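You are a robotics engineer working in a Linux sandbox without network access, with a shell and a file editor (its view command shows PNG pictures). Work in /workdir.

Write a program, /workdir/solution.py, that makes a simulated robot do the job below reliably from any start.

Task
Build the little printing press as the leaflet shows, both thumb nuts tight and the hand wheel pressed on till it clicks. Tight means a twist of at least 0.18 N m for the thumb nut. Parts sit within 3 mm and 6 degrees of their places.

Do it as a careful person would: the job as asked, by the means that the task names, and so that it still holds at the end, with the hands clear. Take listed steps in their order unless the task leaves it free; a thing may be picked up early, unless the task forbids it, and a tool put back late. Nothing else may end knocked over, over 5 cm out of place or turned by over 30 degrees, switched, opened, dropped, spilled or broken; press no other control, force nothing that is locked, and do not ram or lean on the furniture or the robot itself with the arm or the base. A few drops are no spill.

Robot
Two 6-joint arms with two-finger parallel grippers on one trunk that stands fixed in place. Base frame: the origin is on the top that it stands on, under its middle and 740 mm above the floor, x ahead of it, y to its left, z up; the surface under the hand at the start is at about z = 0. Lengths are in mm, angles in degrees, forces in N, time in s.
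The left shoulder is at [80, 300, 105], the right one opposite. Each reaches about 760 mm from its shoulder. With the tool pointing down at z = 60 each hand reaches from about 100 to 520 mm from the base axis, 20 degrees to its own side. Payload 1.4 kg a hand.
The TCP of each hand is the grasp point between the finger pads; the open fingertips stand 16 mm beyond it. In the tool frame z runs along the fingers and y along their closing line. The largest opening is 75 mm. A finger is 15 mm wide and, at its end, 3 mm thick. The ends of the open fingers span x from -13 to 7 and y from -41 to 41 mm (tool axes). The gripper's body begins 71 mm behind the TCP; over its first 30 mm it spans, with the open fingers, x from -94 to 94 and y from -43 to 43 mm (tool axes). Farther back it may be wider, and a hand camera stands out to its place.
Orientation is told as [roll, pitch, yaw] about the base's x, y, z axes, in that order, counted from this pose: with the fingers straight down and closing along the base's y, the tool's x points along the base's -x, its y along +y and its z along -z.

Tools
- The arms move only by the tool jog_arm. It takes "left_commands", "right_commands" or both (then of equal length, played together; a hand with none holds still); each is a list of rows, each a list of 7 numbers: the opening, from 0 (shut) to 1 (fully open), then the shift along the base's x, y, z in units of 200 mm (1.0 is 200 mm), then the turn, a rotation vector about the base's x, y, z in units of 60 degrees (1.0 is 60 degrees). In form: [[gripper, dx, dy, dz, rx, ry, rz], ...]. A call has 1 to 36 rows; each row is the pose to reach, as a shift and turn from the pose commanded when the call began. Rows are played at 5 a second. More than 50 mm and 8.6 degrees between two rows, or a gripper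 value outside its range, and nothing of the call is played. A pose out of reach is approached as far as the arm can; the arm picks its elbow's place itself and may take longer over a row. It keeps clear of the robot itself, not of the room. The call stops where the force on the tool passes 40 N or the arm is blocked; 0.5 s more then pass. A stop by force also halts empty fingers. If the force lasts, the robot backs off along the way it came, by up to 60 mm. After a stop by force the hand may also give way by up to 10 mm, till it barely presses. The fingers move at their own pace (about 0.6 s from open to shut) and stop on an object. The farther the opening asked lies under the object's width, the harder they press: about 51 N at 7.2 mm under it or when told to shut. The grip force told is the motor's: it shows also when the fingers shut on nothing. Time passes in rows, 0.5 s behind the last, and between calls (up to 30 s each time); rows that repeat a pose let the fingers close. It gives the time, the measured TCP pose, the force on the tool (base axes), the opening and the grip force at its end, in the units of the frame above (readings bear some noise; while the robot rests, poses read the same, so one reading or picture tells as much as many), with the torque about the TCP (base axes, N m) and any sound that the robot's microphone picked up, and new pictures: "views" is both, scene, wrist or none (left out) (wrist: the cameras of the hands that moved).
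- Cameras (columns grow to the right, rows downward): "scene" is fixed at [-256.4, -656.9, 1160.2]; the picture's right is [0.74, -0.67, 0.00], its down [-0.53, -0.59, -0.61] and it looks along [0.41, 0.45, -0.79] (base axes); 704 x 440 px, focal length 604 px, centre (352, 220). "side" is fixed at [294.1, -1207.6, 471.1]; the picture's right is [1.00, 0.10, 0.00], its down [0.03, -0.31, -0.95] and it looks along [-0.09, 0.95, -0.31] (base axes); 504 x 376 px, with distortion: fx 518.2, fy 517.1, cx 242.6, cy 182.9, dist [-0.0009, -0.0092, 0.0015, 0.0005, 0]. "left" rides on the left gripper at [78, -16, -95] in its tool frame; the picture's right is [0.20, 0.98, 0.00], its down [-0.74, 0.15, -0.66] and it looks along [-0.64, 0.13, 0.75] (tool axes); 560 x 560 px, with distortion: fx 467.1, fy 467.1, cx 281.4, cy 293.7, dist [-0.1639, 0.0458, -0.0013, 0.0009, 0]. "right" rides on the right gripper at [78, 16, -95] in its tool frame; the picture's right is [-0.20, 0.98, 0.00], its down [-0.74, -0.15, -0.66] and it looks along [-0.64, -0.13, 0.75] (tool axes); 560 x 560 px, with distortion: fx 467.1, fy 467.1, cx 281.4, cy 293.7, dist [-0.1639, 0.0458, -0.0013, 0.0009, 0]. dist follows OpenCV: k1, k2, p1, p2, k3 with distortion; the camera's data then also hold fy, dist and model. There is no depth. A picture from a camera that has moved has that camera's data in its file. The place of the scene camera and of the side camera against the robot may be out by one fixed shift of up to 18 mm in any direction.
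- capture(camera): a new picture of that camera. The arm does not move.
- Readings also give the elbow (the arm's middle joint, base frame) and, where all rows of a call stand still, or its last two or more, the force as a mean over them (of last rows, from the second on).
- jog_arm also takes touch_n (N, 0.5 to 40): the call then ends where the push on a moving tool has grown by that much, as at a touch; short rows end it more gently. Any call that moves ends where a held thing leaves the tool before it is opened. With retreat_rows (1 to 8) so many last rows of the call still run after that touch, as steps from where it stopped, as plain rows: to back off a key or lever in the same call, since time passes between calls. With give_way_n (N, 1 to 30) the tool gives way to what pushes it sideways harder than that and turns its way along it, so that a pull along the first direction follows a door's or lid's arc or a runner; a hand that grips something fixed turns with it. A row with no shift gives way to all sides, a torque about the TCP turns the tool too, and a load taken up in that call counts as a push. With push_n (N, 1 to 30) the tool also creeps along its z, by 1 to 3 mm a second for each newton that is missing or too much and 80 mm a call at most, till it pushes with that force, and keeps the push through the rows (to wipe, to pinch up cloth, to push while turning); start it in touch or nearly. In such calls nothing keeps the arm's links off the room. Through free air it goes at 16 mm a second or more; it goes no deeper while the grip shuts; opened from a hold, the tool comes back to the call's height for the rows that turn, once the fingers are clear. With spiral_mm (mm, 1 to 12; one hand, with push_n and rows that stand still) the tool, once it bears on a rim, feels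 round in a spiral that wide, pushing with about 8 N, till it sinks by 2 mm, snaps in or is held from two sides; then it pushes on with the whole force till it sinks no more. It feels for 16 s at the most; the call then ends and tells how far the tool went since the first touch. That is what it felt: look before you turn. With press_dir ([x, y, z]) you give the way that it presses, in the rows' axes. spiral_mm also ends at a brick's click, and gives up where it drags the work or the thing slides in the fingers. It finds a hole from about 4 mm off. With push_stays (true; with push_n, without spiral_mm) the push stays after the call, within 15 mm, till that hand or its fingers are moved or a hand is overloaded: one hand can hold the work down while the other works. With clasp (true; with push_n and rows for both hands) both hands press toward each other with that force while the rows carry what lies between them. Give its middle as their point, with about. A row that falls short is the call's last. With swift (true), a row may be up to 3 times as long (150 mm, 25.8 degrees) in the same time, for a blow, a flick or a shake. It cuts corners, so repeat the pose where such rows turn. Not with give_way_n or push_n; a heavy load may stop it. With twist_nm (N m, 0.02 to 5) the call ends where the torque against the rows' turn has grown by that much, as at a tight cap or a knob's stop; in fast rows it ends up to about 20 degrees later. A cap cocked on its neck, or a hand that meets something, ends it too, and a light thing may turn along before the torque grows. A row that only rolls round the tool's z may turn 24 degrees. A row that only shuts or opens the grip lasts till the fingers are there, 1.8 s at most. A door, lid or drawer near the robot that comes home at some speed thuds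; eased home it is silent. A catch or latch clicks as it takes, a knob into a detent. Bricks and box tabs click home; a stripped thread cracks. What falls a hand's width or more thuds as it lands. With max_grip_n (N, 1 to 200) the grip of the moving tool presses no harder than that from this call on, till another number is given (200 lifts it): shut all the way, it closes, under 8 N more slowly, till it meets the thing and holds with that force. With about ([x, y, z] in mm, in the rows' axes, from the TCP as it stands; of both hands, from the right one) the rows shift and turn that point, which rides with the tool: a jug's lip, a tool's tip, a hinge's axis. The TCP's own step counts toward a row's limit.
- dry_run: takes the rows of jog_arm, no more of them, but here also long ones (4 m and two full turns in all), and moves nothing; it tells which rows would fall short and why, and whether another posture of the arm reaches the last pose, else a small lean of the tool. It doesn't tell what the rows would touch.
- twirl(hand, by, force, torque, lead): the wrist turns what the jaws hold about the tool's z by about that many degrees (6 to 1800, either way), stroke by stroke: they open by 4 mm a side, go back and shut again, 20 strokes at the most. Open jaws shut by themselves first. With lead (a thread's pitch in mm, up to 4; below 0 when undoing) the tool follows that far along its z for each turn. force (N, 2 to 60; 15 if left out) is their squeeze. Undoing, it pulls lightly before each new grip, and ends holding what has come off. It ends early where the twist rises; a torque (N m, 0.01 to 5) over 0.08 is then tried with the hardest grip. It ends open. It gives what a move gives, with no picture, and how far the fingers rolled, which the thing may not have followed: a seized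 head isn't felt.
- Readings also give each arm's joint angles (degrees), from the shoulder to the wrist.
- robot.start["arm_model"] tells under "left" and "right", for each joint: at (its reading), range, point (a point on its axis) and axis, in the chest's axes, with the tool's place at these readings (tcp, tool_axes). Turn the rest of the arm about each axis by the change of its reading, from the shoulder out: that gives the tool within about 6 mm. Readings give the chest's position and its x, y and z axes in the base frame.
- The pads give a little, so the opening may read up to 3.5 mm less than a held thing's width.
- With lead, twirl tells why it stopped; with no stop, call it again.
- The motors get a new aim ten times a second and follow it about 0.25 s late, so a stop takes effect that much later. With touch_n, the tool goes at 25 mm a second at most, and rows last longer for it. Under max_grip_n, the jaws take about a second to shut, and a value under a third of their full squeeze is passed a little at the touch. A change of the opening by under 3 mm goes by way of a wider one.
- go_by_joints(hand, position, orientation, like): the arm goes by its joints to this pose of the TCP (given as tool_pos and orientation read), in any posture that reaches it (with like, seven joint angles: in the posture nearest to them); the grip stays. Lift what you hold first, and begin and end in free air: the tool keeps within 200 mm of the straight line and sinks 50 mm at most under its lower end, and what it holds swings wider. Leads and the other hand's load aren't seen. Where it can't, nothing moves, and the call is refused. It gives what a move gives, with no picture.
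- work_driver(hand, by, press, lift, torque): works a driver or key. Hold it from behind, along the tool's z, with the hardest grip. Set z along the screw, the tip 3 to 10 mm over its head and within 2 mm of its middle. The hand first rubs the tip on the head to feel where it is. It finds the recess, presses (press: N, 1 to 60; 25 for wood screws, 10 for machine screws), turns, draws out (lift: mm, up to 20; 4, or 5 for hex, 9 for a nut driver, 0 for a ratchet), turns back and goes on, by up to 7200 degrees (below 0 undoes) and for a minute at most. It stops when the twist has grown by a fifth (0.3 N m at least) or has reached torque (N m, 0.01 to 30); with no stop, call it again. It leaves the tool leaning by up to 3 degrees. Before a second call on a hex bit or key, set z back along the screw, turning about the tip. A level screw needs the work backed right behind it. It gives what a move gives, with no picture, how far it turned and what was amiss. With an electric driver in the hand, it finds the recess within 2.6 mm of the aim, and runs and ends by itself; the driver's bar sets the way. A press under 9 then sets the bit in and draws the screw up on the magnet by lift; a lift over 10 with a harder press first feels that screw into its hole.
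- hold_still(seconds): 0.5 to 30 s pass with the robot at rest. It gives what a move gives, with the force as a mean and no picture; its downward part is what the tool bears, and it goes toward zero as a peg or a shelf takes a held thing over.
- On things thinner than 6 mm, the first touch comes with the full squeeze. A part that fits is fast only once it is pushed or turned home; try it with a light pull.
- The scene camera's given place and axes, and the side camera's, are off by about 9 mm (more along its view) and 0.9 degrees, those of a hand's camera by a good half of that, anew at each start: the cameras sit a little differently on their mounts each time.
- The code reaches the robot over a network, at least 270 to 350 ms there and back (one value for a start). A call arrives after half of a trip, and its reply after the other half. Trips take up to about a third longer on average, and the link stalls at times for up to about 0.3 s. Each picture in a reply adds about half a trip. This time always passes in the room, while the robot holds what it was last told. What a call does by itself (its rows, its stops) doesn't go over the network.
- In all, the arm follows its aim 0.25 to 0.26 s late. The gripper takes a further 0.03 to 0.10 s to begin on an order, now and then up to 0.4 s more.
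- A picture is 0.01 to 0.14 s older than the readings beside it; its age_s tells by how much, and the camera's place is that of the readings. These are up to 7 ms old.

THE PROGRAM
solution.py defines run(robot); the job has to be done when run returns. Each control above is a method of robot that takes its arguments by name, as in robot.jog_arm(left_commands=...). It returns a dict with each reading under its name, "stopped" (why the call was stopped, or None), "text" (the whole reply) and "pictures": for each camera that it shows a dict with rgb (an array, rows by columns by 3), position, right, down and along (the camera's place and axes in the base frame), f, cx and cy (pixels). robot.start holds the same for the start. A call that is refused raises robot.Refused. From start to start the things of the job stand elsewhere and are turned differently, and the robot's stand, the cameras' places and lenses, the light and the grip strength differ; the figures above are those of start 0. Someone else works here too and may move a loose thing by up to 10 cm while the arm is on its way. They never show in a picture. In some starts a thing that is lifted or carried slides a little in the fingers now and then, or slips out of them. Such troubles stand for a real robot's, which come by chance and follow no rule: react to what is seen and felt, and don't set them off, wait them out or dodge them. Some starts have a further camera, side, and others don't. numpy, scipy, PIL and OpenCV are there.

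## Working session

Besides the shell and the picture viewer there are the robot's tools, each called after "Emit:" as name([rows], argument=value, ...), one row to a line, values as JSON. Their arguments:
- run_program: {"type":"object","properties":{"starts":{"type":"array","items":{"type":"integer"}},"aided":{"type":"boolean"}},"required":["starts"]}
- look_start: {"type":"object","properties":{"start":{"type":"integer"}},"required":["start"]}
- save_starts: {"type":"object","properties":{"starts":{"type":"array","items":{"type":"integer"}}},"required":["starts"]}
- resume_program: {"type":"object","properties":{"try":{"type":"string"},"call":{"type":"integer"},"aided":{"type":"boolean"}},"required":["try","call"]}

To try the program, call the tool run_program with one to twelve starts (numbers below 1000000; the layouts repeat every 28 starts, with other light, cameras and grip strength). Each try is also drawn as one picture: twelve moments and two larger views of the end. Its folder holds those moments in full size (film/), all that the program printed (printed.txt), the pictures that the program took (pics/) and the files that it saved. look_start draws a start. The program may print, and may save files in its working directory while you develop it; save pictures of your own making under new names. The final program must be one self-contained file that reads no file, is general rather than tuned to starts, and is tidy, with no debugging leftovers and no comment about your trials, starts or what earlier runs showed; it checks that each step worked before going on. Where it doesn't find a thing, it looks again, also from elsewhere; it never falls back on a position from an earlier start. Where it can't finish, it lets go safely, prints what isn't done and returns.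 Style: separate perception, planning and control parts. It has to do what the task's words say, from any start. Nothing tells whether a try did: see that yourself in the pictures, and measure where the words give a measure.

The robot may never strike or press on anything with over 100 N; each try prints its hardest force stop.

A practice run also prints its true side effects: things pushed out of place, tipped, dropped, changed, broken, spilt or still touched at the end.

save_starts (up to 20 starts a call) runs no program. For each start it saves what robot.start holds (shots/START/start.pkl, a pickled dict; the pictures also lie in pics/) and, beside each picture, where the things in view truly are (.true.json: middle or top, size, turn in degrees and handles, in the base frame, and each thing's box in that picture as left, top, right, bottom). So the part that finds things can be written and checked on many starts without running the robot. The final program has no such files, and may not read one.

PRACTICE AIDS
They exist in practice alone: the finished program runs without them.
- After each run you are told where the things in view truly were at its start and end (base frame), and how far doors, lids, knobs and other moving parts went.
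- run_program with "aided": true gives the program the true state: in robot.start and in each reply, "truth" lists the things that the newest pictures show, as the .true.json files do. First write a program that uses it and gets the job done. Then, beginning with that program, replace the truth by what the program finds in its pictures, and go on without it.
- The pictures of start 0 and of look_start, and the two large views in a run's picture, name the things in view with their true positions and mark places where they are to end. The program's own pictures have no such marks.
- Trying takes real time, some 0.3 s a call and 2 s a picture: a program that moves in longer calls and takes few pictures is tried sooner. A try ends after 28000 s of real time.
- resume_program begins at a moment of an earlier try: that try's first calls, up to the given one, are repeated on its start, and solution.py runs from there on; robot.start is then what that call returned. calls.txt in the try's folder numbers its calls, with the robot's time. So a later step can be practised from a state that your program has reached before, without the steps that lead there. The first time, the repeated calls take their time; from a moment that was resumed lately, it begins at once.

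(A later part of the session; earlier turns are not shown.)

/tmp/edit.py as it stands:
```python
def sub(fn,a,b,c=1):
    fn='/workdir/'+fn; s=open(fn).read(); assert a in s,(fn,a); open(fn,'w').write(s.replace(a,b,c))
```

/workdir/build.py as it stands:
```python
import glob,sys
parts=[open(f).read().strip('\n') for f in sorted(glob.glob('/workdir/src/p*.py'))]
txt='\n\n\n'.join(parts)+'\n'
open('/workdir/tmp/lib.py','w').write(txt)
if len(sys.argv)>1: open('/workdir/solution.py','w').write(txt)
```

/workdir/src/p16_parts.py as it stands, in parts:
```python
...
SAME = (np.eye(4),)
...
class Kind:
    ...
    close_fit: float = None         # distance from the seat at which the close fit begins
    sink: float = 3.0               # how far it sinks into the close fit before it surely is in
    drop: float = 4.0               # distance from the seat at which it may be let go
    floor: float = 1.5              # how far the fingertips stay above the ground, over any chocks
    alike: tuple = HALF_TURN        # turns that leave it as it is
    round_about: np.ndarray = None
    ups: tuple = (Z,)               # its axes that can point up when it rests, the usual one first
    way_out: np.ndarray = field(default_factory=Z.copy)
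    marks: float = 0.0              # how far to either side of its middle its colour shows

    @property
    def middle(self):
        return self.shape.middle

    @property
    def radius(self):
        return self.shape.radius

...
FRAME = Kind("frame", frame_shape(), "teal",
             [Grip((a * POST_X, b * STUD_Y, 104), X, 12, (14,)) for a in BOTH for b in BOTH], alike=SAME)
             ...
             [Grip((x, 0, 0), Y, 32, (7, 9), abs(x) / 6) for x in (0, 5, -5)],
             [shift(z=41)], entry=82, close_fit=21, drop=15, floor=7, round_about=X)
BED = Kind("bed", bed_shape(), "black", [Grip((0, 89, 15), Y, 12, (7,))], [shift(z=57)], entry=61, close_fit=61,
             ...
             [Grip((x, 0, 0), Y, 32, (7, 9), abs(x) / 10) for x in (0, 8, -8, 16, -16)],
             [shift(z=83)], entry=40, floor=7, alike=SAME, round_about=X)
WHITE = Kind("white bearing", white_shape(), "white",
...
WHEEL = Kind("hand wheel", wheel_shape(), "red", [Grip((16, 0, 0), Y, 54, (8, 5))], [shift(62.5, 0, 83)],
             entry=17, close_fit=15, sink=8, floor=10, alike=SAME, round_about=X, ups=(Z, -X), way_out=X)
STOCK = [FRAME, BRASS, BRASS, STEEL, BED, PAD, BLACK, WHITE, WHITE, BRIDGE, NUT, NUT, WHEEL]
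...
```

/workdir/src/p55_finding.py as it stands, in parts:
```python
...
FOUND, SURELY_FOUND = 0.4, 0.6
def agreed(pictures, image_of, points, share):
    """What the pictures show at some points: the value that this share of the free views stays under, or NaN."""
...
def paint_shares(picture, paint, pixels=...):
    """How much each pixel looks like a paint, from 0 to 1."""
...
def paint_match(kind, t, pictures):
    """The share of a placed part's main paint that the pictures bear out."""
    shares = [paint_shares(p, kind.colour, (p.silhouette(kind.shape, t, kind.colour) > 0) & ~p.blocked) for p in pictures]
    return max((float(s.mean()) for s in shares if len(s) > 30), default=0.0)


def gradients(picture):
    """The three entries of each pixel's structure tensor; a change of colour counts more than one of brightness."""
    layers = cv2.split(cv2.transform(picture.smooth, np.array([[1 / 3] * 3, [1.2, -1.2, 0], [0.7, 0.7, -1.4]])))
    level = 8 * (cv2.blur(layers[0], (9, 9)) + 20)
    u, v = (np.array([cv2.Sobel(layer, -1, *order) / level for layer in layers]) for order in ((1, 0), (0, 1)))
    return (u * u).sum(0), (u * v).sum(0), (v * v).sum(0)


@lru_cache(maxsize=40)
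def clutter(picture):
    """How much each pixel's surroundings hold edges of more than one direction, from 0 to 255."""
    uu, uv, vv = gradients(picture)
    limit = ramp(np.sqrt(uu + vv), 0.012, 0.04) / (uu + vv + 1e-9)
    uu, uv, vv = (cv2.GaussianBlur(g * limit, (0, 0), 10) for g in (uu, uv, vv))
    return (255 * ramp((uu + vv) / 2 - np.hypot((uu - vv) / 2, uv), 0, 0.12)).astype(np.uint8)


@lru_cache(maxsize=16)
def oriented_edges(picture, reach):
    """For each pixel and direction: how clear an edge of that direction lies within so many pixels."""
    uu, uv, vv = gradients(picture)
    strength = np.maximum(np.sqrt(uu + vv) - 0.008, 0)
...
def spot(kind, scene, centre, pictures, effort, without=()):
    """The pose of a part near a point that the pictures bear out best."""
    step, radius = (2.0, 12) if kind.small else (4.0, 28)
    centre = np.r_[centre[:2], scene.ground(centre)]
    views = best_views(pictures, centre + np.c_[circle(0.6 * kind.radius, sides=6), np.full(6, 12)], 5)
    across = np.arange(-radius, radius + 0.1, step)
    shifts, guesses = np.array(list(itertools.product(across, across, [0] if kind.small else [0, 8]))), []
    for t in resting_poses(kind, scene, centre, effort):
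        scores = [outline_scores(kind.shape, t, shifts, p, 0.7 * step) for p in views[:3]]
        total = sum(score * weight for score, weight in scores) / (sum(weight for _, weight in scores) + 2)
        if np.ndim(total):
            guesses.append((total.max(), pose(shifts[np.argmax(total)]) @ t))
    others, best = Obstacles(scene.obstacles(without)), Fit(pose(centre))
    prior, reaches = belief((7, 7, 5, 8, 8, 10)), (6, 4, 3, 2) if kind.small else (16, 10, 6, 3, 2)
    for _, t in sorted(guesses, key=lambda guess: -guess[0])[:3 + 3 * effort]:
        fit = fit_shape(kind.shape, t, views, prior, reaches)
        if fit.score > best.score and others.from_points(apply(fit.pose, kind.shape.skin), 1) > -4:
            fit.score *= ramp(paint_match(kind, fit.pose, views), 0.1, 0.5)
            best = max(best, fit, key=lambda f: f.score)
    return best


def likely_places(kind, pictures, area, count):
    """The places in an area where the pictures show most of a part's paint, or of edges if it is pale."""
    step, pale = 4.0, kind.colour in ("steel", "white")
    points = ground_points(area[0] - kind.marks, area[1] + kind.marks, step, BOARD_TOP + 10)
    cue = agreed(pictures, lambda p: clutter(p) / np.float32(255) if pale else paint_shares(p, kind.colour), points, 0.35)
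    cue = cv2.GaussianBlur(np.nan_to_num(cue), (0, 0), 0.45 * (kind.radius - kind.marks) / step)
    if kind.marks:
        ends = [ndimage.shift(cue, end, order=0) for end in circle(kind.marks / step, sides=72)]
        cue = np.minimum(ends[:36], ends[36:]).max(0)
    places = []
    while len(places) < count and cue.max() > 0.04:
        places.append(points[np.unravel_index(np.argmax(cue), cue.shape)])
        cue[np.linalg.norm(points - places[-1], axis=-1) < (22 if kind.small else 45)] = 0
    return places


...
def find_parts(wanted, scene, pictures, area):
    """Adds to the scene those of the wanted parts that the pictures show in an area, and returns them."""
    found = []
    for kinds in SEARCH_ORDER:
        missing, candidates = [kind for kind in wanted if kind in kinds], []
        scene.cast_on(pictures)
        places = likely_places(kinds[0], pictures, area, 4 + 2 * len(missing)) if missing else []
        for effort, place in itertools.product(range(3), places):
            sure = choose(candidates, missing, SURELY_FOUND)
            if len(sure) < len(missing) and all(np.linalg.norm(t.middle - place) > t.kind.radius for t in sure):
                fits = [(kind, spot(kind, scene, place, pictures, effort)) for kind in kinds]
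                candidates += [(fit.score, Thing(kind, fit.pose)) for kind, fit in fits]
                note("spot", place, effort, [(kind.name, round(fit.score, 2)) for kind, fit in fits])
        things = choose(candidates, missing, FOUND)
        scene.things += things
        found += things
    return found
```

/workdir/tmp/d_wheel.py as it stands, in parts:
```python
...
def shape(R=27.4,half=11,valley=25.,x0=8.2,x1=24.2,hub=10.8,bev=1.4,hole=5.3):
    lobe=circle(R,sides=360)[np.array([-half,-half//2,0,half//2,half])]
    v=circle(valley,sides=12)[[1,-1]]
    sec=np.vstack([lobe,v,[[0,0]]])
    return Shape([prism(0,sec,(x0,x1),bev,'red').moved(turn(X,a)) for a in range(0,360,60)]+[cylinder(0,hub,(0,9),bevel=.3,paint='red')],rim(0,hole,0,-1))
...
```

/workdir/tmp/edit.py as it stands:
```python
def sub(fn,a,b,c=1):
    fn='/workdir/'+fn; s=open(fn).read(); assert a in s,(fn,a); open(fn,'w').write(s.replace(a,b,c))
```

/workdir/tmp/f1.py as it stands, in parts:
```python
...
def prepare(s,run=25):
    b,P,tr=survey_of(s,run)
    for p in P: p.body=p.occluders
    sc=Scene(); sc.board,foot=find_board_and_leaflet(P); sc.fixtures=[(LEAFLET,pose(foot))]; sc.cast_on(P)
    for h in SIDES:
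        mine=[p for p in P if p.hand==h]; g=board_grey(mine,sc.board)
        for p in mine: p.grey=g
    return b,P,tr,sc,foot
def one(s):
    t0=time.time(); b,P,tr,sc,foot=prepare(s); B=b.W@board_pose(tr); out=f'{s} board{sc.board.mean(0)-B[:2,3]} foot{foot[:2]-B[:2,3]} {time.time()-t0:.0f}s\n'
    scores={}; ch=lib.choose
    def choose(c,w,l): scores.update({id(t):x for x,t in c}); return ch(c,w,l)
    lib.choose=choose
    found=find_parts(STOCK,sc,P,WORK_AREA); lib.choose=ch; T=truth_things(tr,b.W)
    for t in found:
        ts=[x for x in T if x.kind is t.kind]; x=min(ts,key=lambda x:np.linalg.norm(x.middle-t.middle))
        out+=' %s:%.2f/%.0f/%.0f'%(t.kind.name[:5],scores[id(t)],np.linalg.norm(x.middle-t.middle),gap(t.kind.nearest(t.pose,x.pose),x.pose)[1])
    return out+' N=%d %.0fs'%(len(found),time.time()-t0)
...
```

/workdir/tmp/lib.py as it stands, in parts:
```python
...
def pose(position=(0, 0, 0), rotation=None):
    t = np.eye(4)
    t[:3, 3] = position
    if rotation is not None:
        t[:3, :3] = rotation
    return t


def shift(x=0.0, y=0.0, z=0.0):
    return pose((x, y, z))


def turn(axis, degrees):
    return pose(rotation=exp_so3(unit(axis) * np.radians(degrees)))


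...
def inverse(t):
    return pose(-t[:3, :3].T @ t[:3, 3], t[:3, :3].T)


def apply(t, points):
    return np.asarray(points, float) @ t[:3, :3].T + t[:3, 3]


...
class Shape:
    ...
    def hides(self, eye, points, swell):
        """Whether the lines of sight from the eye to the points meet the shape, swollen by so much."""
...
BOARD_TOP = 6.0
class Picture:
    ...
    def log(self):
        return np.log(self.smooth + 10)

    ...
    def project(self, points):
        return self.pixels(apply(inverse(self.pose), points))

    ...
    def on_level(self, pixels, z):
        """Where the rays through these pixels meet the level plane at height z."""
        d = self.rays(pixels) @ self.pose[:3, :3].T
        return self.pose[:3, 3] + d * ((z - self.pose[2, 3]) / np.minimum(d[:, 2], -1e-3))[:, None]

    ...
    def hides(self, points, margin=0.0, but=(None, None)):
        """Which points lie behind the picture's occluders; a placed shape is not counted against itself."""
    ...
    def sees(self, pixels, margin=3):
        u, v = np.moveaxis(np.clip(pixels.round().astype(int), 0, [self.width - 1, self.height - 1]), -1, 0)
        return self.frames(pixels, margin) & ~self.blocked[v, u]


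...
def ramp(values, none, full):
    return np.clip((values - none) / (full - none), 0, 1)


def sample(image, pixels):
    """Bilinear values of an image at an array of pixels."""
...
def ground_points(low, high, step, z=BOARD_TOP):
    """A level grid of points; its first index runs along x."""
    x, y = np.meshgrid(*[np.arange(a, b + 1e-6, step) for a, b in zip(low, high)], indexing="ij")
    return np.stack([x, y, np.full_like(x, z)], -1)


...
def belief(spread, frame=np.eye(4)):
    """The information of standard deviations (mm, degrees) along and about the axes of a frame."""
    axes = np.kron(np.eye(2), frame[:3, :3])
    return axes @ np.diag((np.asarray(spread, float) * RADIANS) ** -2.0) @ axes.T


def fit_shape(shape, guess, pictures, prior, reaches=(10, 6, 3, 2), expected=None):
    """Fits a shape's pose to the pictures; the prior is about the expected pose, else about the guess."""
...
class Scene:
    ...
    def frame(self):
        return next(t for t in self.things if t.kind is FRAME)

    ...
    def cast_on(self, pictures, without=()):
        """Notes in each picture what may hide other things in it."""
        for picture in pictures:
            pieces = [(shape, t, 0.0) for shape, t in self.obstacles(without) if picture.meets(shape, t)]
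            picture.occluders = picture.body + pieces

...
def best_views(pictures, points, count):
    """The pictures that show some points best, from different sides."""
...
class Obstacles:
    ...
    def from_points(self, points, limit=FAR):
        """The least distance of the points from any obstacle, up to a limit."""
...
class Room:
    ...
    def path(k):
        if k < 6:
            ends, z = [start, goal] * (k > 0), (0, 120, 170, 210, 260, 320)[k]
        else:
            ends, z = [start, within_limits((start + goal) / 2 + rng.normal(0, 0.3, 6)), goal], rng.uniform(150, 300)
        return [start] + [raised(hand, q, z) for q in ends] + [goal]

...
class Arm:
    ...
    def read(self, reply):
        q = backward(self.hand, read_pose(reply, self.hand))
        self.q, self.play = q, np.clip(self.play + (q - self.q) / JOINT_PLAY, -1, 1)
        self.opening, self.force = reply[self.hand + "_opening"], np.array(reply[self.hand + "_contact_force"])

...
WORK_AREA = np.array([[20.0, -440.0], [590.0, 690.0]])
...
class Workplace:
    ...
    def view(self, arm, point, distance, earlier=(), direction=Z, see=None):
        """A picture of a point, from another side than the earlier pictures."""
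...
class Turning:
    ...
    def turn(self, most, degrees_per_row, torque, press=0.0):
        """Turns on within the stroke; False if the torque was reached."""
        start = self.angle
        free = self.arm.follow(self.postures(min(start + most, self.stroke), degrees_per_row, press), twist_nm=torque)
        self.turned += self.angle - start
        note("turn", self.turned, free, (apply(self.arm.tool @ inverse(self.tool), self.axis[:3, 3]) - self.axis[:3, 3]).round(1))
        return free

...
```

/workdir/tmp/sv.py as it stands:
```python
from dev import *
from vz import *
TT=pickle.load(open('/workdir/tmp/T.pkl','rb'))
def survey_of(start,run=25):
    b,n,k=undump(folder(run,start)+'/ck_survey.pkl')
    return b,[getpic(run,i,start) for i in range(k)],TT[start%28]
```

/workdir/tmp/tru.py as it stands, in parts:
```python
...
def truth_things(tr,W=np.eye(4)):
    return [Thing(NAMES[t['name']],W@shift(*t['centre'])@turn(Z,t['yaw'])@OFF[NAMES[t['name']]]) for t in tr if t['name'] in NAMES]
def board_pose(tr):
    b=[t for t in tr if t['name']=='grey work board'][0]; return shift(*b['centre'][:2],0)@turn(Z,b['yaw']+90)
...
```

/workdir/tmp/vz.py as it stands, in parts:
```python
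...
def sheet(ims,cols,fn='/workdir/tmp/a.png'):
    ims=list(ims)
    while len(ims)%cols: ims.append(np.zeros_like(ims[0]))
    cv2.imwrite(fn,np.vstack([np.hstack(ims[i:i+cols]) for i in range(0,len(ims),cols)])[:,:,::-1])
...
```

View /workdir/tmp/a.png

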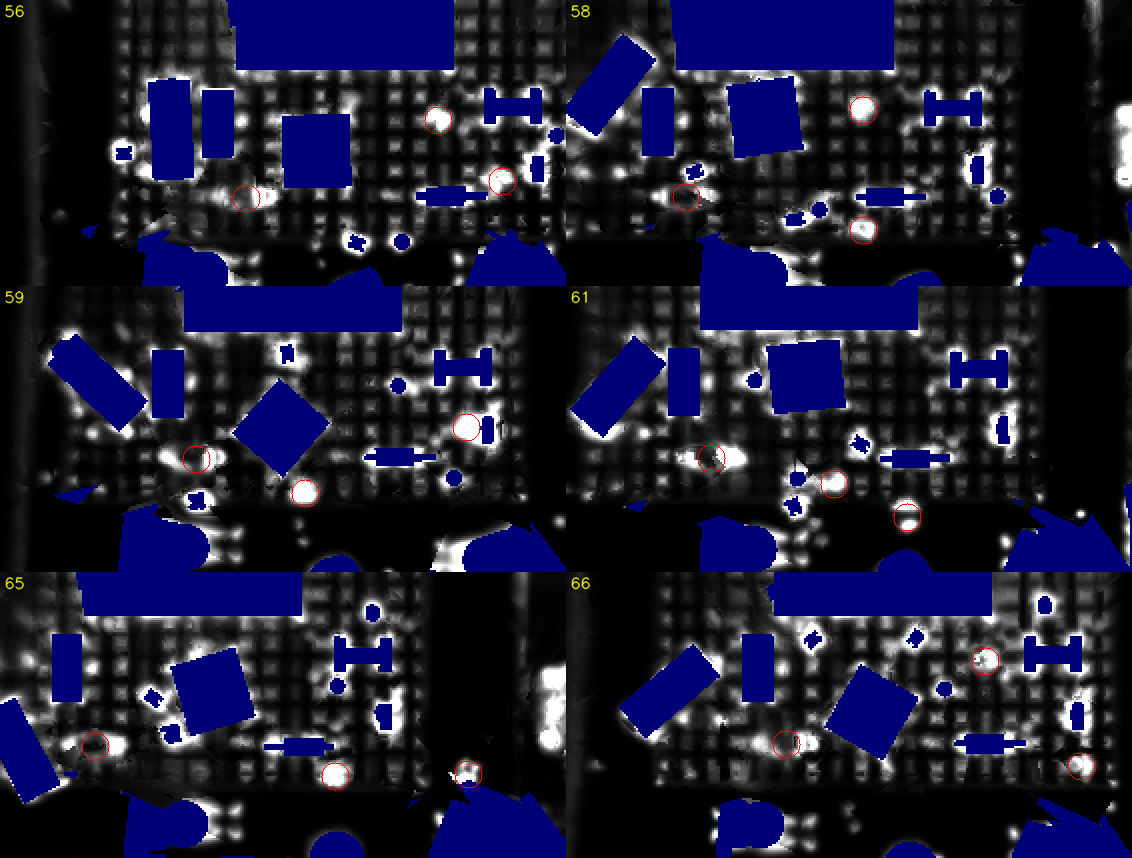

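```bash
cd /workdir && python3 - <<'E'
import sys; sys.path.insert(0,'/workdir/tmp')
from edit import sub
f='src/p55_finding.py'
s=open(f).read()
i=s.index('@lru_cache(maxsize=40)'); j=s.index('@lru_cache(maxsize=16)')
s=s[:i]+'''def clutter(picture):
    """How much each pixel's surroundings hold unexplained edges of more than one direction, from 0 to 1."""
    uu, uv, vv = gradients(picture)
    v, u = np.mgrid[2:picture.height:5, 2:picture.width:5]
    known = picture.hides(picture.on_level(np.c_[u.ravel(), v.ravel()], BOARD_TOP), 3.0).reshape(u.shape)
    free = cv2.resize(np.float32(~known), uu.shape[::-1]) * ~picture.blocked
    limit = free * ramp(np.sqrt(uu + vv), 0.016, 0.045) / (uu + vv + 1e-9)
    uu, uv, vv = (cv2.GaussianBlur(g * limit, (0, 0), 10) for g in (uu, uv, vv))
    return ramp((uu + vv) / 2 - np.hypot((uu - vv) / 2, uv), 0, 0.12)


'''+s[j:]
open(f,'w').write(s)
sub(f,'clutter(p) / np.float32(255) if pale','clutter(p) if pale')
sub(f,'''    for _, t in sorted(guesses, key=lambda guess: -guess[0])[:3 + 3 * effort]:
        fit = fit_shape(kind.shape, t, views, prior, reaches)
        if fit.score > best.score and others.from_points(apply(fit.pose, kind.shape.skin), 1) > -4:
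            fit.score *= ramp(paint_match(kind, fit.pose, views), 0.1, 0.5)
            best = max(best, fit, key=lambda f: f.score)
    return best
''','''    for _, t in sorted(guesses, key=lambda guess: -guess[0])[:3 + 3 * effort]:
        fit = fit_shape(kind.shape, t, views, prior, reaches)
        if fit.score > best.score and others.from_points(apply(fit.pose, kind.shape.skin), 1) > -4:
            best = fit
    if best.score > FOUND:
        rivals = [fit_shape(kind.shape, best.pose @ t, views, prior, reaches) for t in kind.lookalikes]
        best = max([best] + rivals, key=lambda fit: fit.score)
    best.score *= ramp(paint_match(kind, best.pose, views), 0.1, 0.5)
    return best


def name_plate_evidence(frame, pictures):
    """Above 0 if the pictures show the name plate where this pose of the frame has it, below 0 if not."""
    evidence, plate = 0.0, np.array([(x, -66.0, z) for x in range(-24, 25, 4) for z in (4, 8)])
    for picture, (sign, t) in itertools.product(pictures, ((1, frame), (-1, frame @ turn(Z, 180)))):
        points, toward_eye = apply(t, plate), picture.pose[:3, 3] - apply(t, plate[0])
        pixels = picture.project(points)
        free = picture.sees(pixels) & ~picture.hides(points, 2.0, (FRAME.shape, frame))
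        if free.sum() > 8 and -toward_eye @ t[:3, 1] / (toward_eye @ toward_eye) * picture.focal[0] > 0.45:
            yellow, teal = (sample(paint_shares(picture, paint), pixels[free]).mean() for paint in ("yellow", "teal"))
            evidence += sign * (yellow - teal)
    return evidence
''')
sub(f,'4 + 2 * len(missing)','6 + 2 * len(missing)')
sub('src/p16_parts.py','''    marks: float = 0.0              # how far to either side of its middle its colour shows
''','''    marks: float = 0.0              # how far to either side of its middle it stands out most
    lookalikes: tuple = ()          # moves that leave it nearly as it is
''')
sub('src/p16_parts.py','drop=15, floor=7, round_about=X)','drop=15, floor=7, round_about=X, marks=38)')
sub('src/p16_parts.py','''entry=40, floor=7, alike=SAME, round_about=X)''','''entry=40, floor=7, alike=SAME, round_about=X,
             lookalikes=(turn(Z, 180), shift(20) @ turn(Z, 180), shift(20), shift(-20)))''')
sub('src/p16_parts.py','''ups=(Z, -X), way_out=X)''','''ups=(Z, -X), way_out=X,
             lookalikes=(shift(32.4) @ turn(Z, 180),))''')
sub('tmp/f1.py','''    for t in found:''','''    out+=' plate %.1f'%name_plate_evidence(sc.frame.pose,P)
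    for t in found:''')
sub('tmp/f1.py','find_parts(STOCK,sc,P,WORK_AREA)','find_parts(STOCK,sc,P,np.array([np.maximum(WORK_AREA[0],sc.board[0]-(999,130)),np.minimum(WORK_AREA[1],sc.board[1]+45)]))')
E
python3 build.py; cd tmp; export OMP_NUM_THREADS=1; timeout 570 python3 f1.py 56 57 58 59 60 61 62 63 64 65 66 67 | cut -c1-260
```

```text
56 board[-2.2  2.5] foot[65.3  0. ] 6s
 plate 2.5 frame:0.74/1/0 bridg:0.81/1/0 felt :0.76/2/0 hand :0.69/1/0 thumb:0.80/2/41 brass:0.79/1/26 brass:0.79/3/0 thumb:0.76/1/1 bed:0.78/2/0 black:0.74/2/0 steel:0.68/2/1 white:0.75/1/0 white:0.73/1/0 N=13 64s
57 board[-2.2  0. ] foot[67.8  2.5] 6s
 plate 0.8 frame:0.68/3/0 bridg:0.76/3/0 felt :0.82/3/2 hand :0.64/4/1 thumb:0.85/1/2 thumb:0.83/2/3 brass:0.78/2/1 brass:0.78/1/1 bed:0.76/4/7 black:0.66/3/0 steel:0.66/2/0 white:0.80/4/1 white:0.76/2/1 N=13 58s
58 board[-2.2  0. ] foot[67.8  2.5] 6s
 plate 4.1 frame:0.68/0/1 bridg:0.77/2/0 felt :0.84/2/1 hand :0.77/3/0 thumb:0.85/1/3 thumb:0.80/3/2 brass:0.73/1/2 brass:0.72/1/1 bed:0.68/2/5 black:0.66/331/3 steel:0.64/2/1 white:0.80/2/0 white:0.78/2/1 N=13 85s
59 board[-2.2  0. ] foot[65.3  2.5] 6s
 plate 3.1 frame:0.67/1/0 bridg:0.79/2/0 felt :0.83/1/1 hand :0.75/1/0 thumb:0.85/1/4 thumb:0.80/1/4 brass:0.77/1/21 brass:0.72/1/1 bed:0.75/1/4 black:0.70/428/176 steel:0.69/1/1 white:0.79/1/0 white:0.76/1/1 N=13 57s
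60 board[-2.2  0. ] foot[67.8  2.5] 6s
 plate 2.7 frame:0.73/1/0 bridg:0.85/2/0 felt :0.84/1/1 hand :0.77/2/0 thumb:0.87/3/2 thumb:0.81/1/2 brass:0.80/2/0 brass:0.76/1/1 bed:0.77/1/0 black:0.73/2/1 steel:0.69/0/0 white:0.84/1/0 white:0.81/2/0 N=13 52s
61 board[-2.2 -2.5] foot[67.8  2.5] 6s
 plate 1.9 frame:0.68/1/0 bridg:0.76/3/0 felt :0.85/1/1 hand :0.79/3/0 thumb:0.85/1/2 thumb:0.82/1/2 brass:0.76/2/13 brass:0.74/1/1 bed:0.69/2/3 black:0.60/2/0 steel:0.64/2/0 white:0.77/2/0 white:0.66/2/90 N=13 83s
62 board[-2.2  0. ] foot[65.3  2.5] 6s
 plate 0.5 frame:0.67/1/0 bridg:0.77/2/0 felt :0.81/2/1 hand :0.77/2/0 thumb:0.87/1/2 thumb:0.83/1/1 brass:0.79/2/0 brass:0.70/3/1 bed:0.74/3/6 black:0.64/21/180 steel:0.69/2/1 white:0.76/3/1 white:0.75/1/1 N=13 57s
63 board[-2.2  0. ] foot[67.8  2.5] 6s
 plate -1.1 frame:0.71/1/180 bridg:0.70/1/0 felt :0.79/1/1 hand :0.67/0/0 brass:0.79/1/1 brass:0.78/1/1 thumb:0.75/1/2 thumb:0.70/1/1 bed:0.66/2/4 black:0.63/1/0 steel:0.71/1/0 white:0.74/1/0 white:0.72/0/0 N=13 54s
64 board[0.3 0. ] foot[65.3  2.5] 7s
 plate 1.9 frame:0.73/1/0 bridg:0.79/1/0 felt :0.83/1/1 hand :0.79/0/0 thumb:0.86/1/2 thumb:0.81/0/1 brass:0.80/1/1 brass:0.80/1/1 bed:0.69/1/4 black:0.69/1/1 steel:0.68/1/0 white:0.84/0/0 white:0.70/0/1 N=13 57s
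65 board[-2.2  0. ] foot[67.8  5. ] 7s
 plate -2.7 frame:0.70/1/180 bridg:0.81/3/0 felt :0.82/1/1 hand :0.80/4/0 thumb:0.85/4/3 thumb:0.80/4/4 brass:0.80/1/1 brass:0.79/1/1 bed:0.69/1/4 black:0.67/2/180 steel:0.69/2/1 white:0.79/4/0 white:0.75/4/0 N=13 54s
66 board[-2.2  0. ] foot[67.8  5. ] 6s
 plate -3.0 frame:0.73/1/180 bridg:0.77/3/0 felt :0.77/1/1 hand :0.71/3/0 thumb:0.82/2/1 brass:0.81/1/1 brass:0.79/0/1 thumb:0.66/1/2 bed:0.69/2/6 black:0.71/2/1 steel:0.69/2/0 white:0.83/2/0 white:0.67/2/0 N=13 55s
67 board[-2.2 -2.5] foot[67.8  2.5] 6s
 plate -1.6 frame:0.68/1/180 bridg:0.72/2/1 felt :0.85/1/1 hand :0.63/0/1 thumb:0.77/0/4 brass:0.76/1/2 thumb:0.76/0/3 brass:0.66/1/1 bed:0.71/2/10 black:0.74/0/0 steel:0.58/1/1 white:0.73/1/0 white:0.62/1/15 N=13 126s
```

```bash
cd /workdir/tmp; cat > f4.py <<'E'
from f1 import *
ims=[]
for s,kind in ((62,BLACK),(65,BLACK),(58,STEEL),(59,STEEL)):
    b,P,tr,sc,foot=prepare(s); T=truth_things(tr,b.W); t=[x for x in T if x.kind is kind][0]; sc.things=[x for x in T if x is not t]; sc.cast_on(P)
    V=best_views(P,apply(t.pose,[(-50,0,0),(0,0,0),(60,0,0)]),5)
    print(s,[x for x in tr if 'black' in x['name']][0]['yaw'],[round(fit_shape(BLACK.shape,t.pose@m,V,belief((7,7,5,8,8,10)),(16,10,6,3,2)).score,2) for m in (np.eye(4),)+BLACK.lookalikes],[round(paint_match(BLACK,t.pose,[p]),2) for p in V],[round(paint_match(STEEL,t.pose,[p]),2) for p in V])
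    ims+=[view(p,t.middle,90,300,[(kind.shape,t.pose)] if k==0 else []) for k,p in enumerate(V[:4])]
sheet(ims,4)
E
python3 f4.py
```

```text
62 -180.0 [0.7, 0.63, 0.4, 0.42, 0.4] [0.97, 0.65, 0.79, 0.96] [0.03, 0.35, 0.21, 0.04]
65 2.0 [0.4, 0.37, 0.66, 0.59, 0.31] [0.46, 0.79, 0.48, 0.65, 0.75] [0.54, 0.21, 0.52, 0.35, 0.25]
58 180.0 [0.59, 0.57, 0.39, 0.34, 0.34] [0.1, 0.15, 0.11] [0.9, 0.85, 0.89]
59 -177.0 [0.58, 0.62, 0.29, 0.29, 0.38] [0.15, 0.19, 0.24, 0.25] [0.85, 0.81, 0.76, 0.75]
```

View /workdir/tmp/a.png

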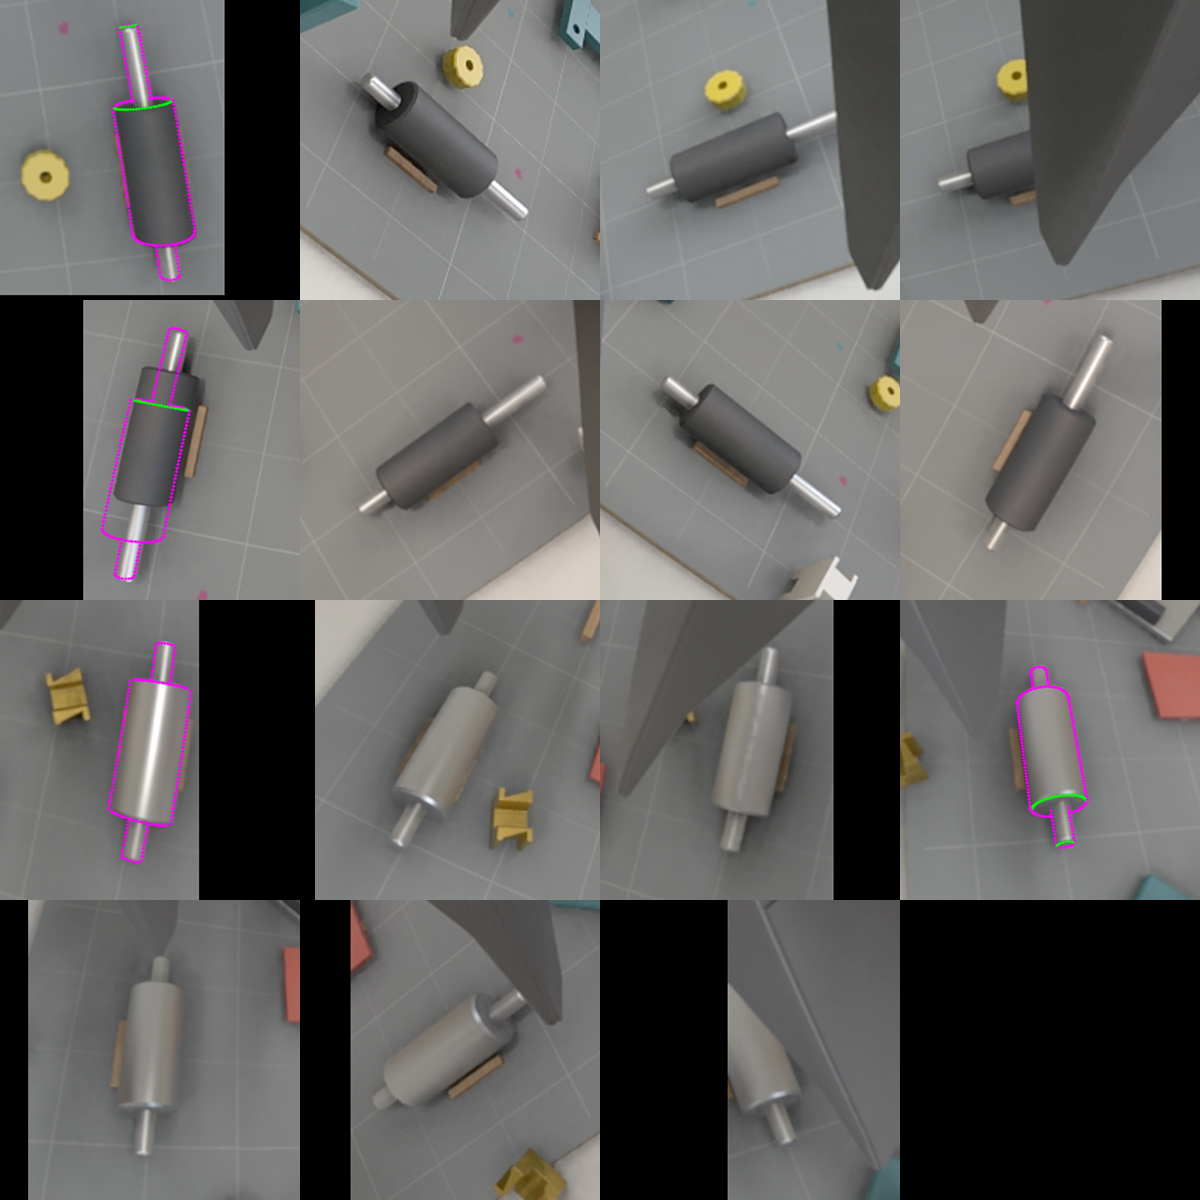

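```bash
cd /workdir && python3 - <<'E'
import sys; sys.path.insert(0,'/workdir/tmp')
from edit import sub
f='src/p55_finding.py'
sub(f,'''    return max((float(s.mean()) for s in shares if len(s) > 30), default=0.0)''','''    return float(sum(s.sum() for s in shares) / (sum(len(s) for s in shares) + 1))''')
sub(f,'0.1, 0.5)','0.2, 0.5)')
E
python3 build.py; cd tmp; cat > f5.py <<'E'
from sv import *
for s in range(56,68):
    b,P,tr=survey_of(s); B=b.W@board_pose(tr); base=b.arms[0].calibration.base
    edge=apply(inverse(base),apply(B,[(-270,460,0),(270,460,0)]))[:,1].max()
    g=ground_points((150,edge+20),(600,edge+300),4,0); pts=apply(base,g); pts[...,2]=0
    L=agreed([p for p in P if p.hand=='left'],lambda p:p.log.mean(2),pts,.5)
    rise=np.nanmedian(np.diff(L,axis=1),0); v=ndimage.gaussian_filter1d(np.nan_to_num(rise),1.5,order=1)
    prof=np.cumsum(np.nan_to_num(rise)); k=np.argmax(v); k2=np.argmin(np.nan_to_num(rise))
    print(s,'edge',round(edge),'valley',g[0,k,1].round(),v[k].round(3),'fall',g[0,k2,1].round(),rise[k2].round(3),'cover',g[0,np.isfinite(rise).sum()-1,1].round(),(prof[max(k-8,0):k+8:2]*100).round())
E
python3 f5.py 2>&1 | grep -v -i "warn\|nanmed"
```

```text
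56 edge 480 valley 648.0 0.059 fall 644.0 -0.251 cover 776.0 [-18. -22. -29. -49. -57. -40. -32. -25.]
57 edge 592 valley 804.0 0.044 fall 796.0 -0.154 cover 888.0 [-15. -20. -28. -49. -52. -37. -30. -23.]
58 edge 716 valley 844.0 0.036 fall 836.0 -0.095 cover 1012.0 [ -9. -14. -22. -37. -44. -32. -25. -18.]
59 edge 573 valley 645.0 0.055 fall 641.0 -0.217 cover 869.0 [ -8. -11. -19. -36. -42. -24. -15.  -8.]
60 edge 585 valley 737.0 0.045 fall 733.0 -0.14 cover 881.0 [-11. -15. -22. -34. -57. -38. -29. -22.]
61 edge 658 valley 750.0 0.048 fall 746.0 -0.181 cover 954.0 [ -9. -14. -20. -32. -61. -42. -33. -26.]
62 edge 591 valley 695.0 0.055 fall 691.0 -0.206 cover 887.0 [-10. -13. -20. -36. -46. -27. -17. -10.]
63 edge 558 valley 698.0 0.057 fall 694.0 -0.25 cover 854.0 [ -9. -13. -20. -37. -51. -34. -26. -19.]
64 edge 608 valley 748.0 0.061 fall 744.0 -0.259 cover 904.0 [-10. -14. -22. -39. -55. -36. -28. -20.]
65 edge 752 valley 844.0 0.043 fall 836.0 -0.139 cover 1048.0 [-10. -15. -24. -43. -49. -36. -29. -22.]
66 edge 534 valley 694.0 0.056 fall 690.0 -0.235 cover 830.0 [-12. -16. -23. -37. -61. -41. -33. -26.]
67 edge 634 valley 750.0 0.047 fall 746.0 -0.158 cover 930.0 [-10. -14. -21. -40. -52. -38. -30. -22.]
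```

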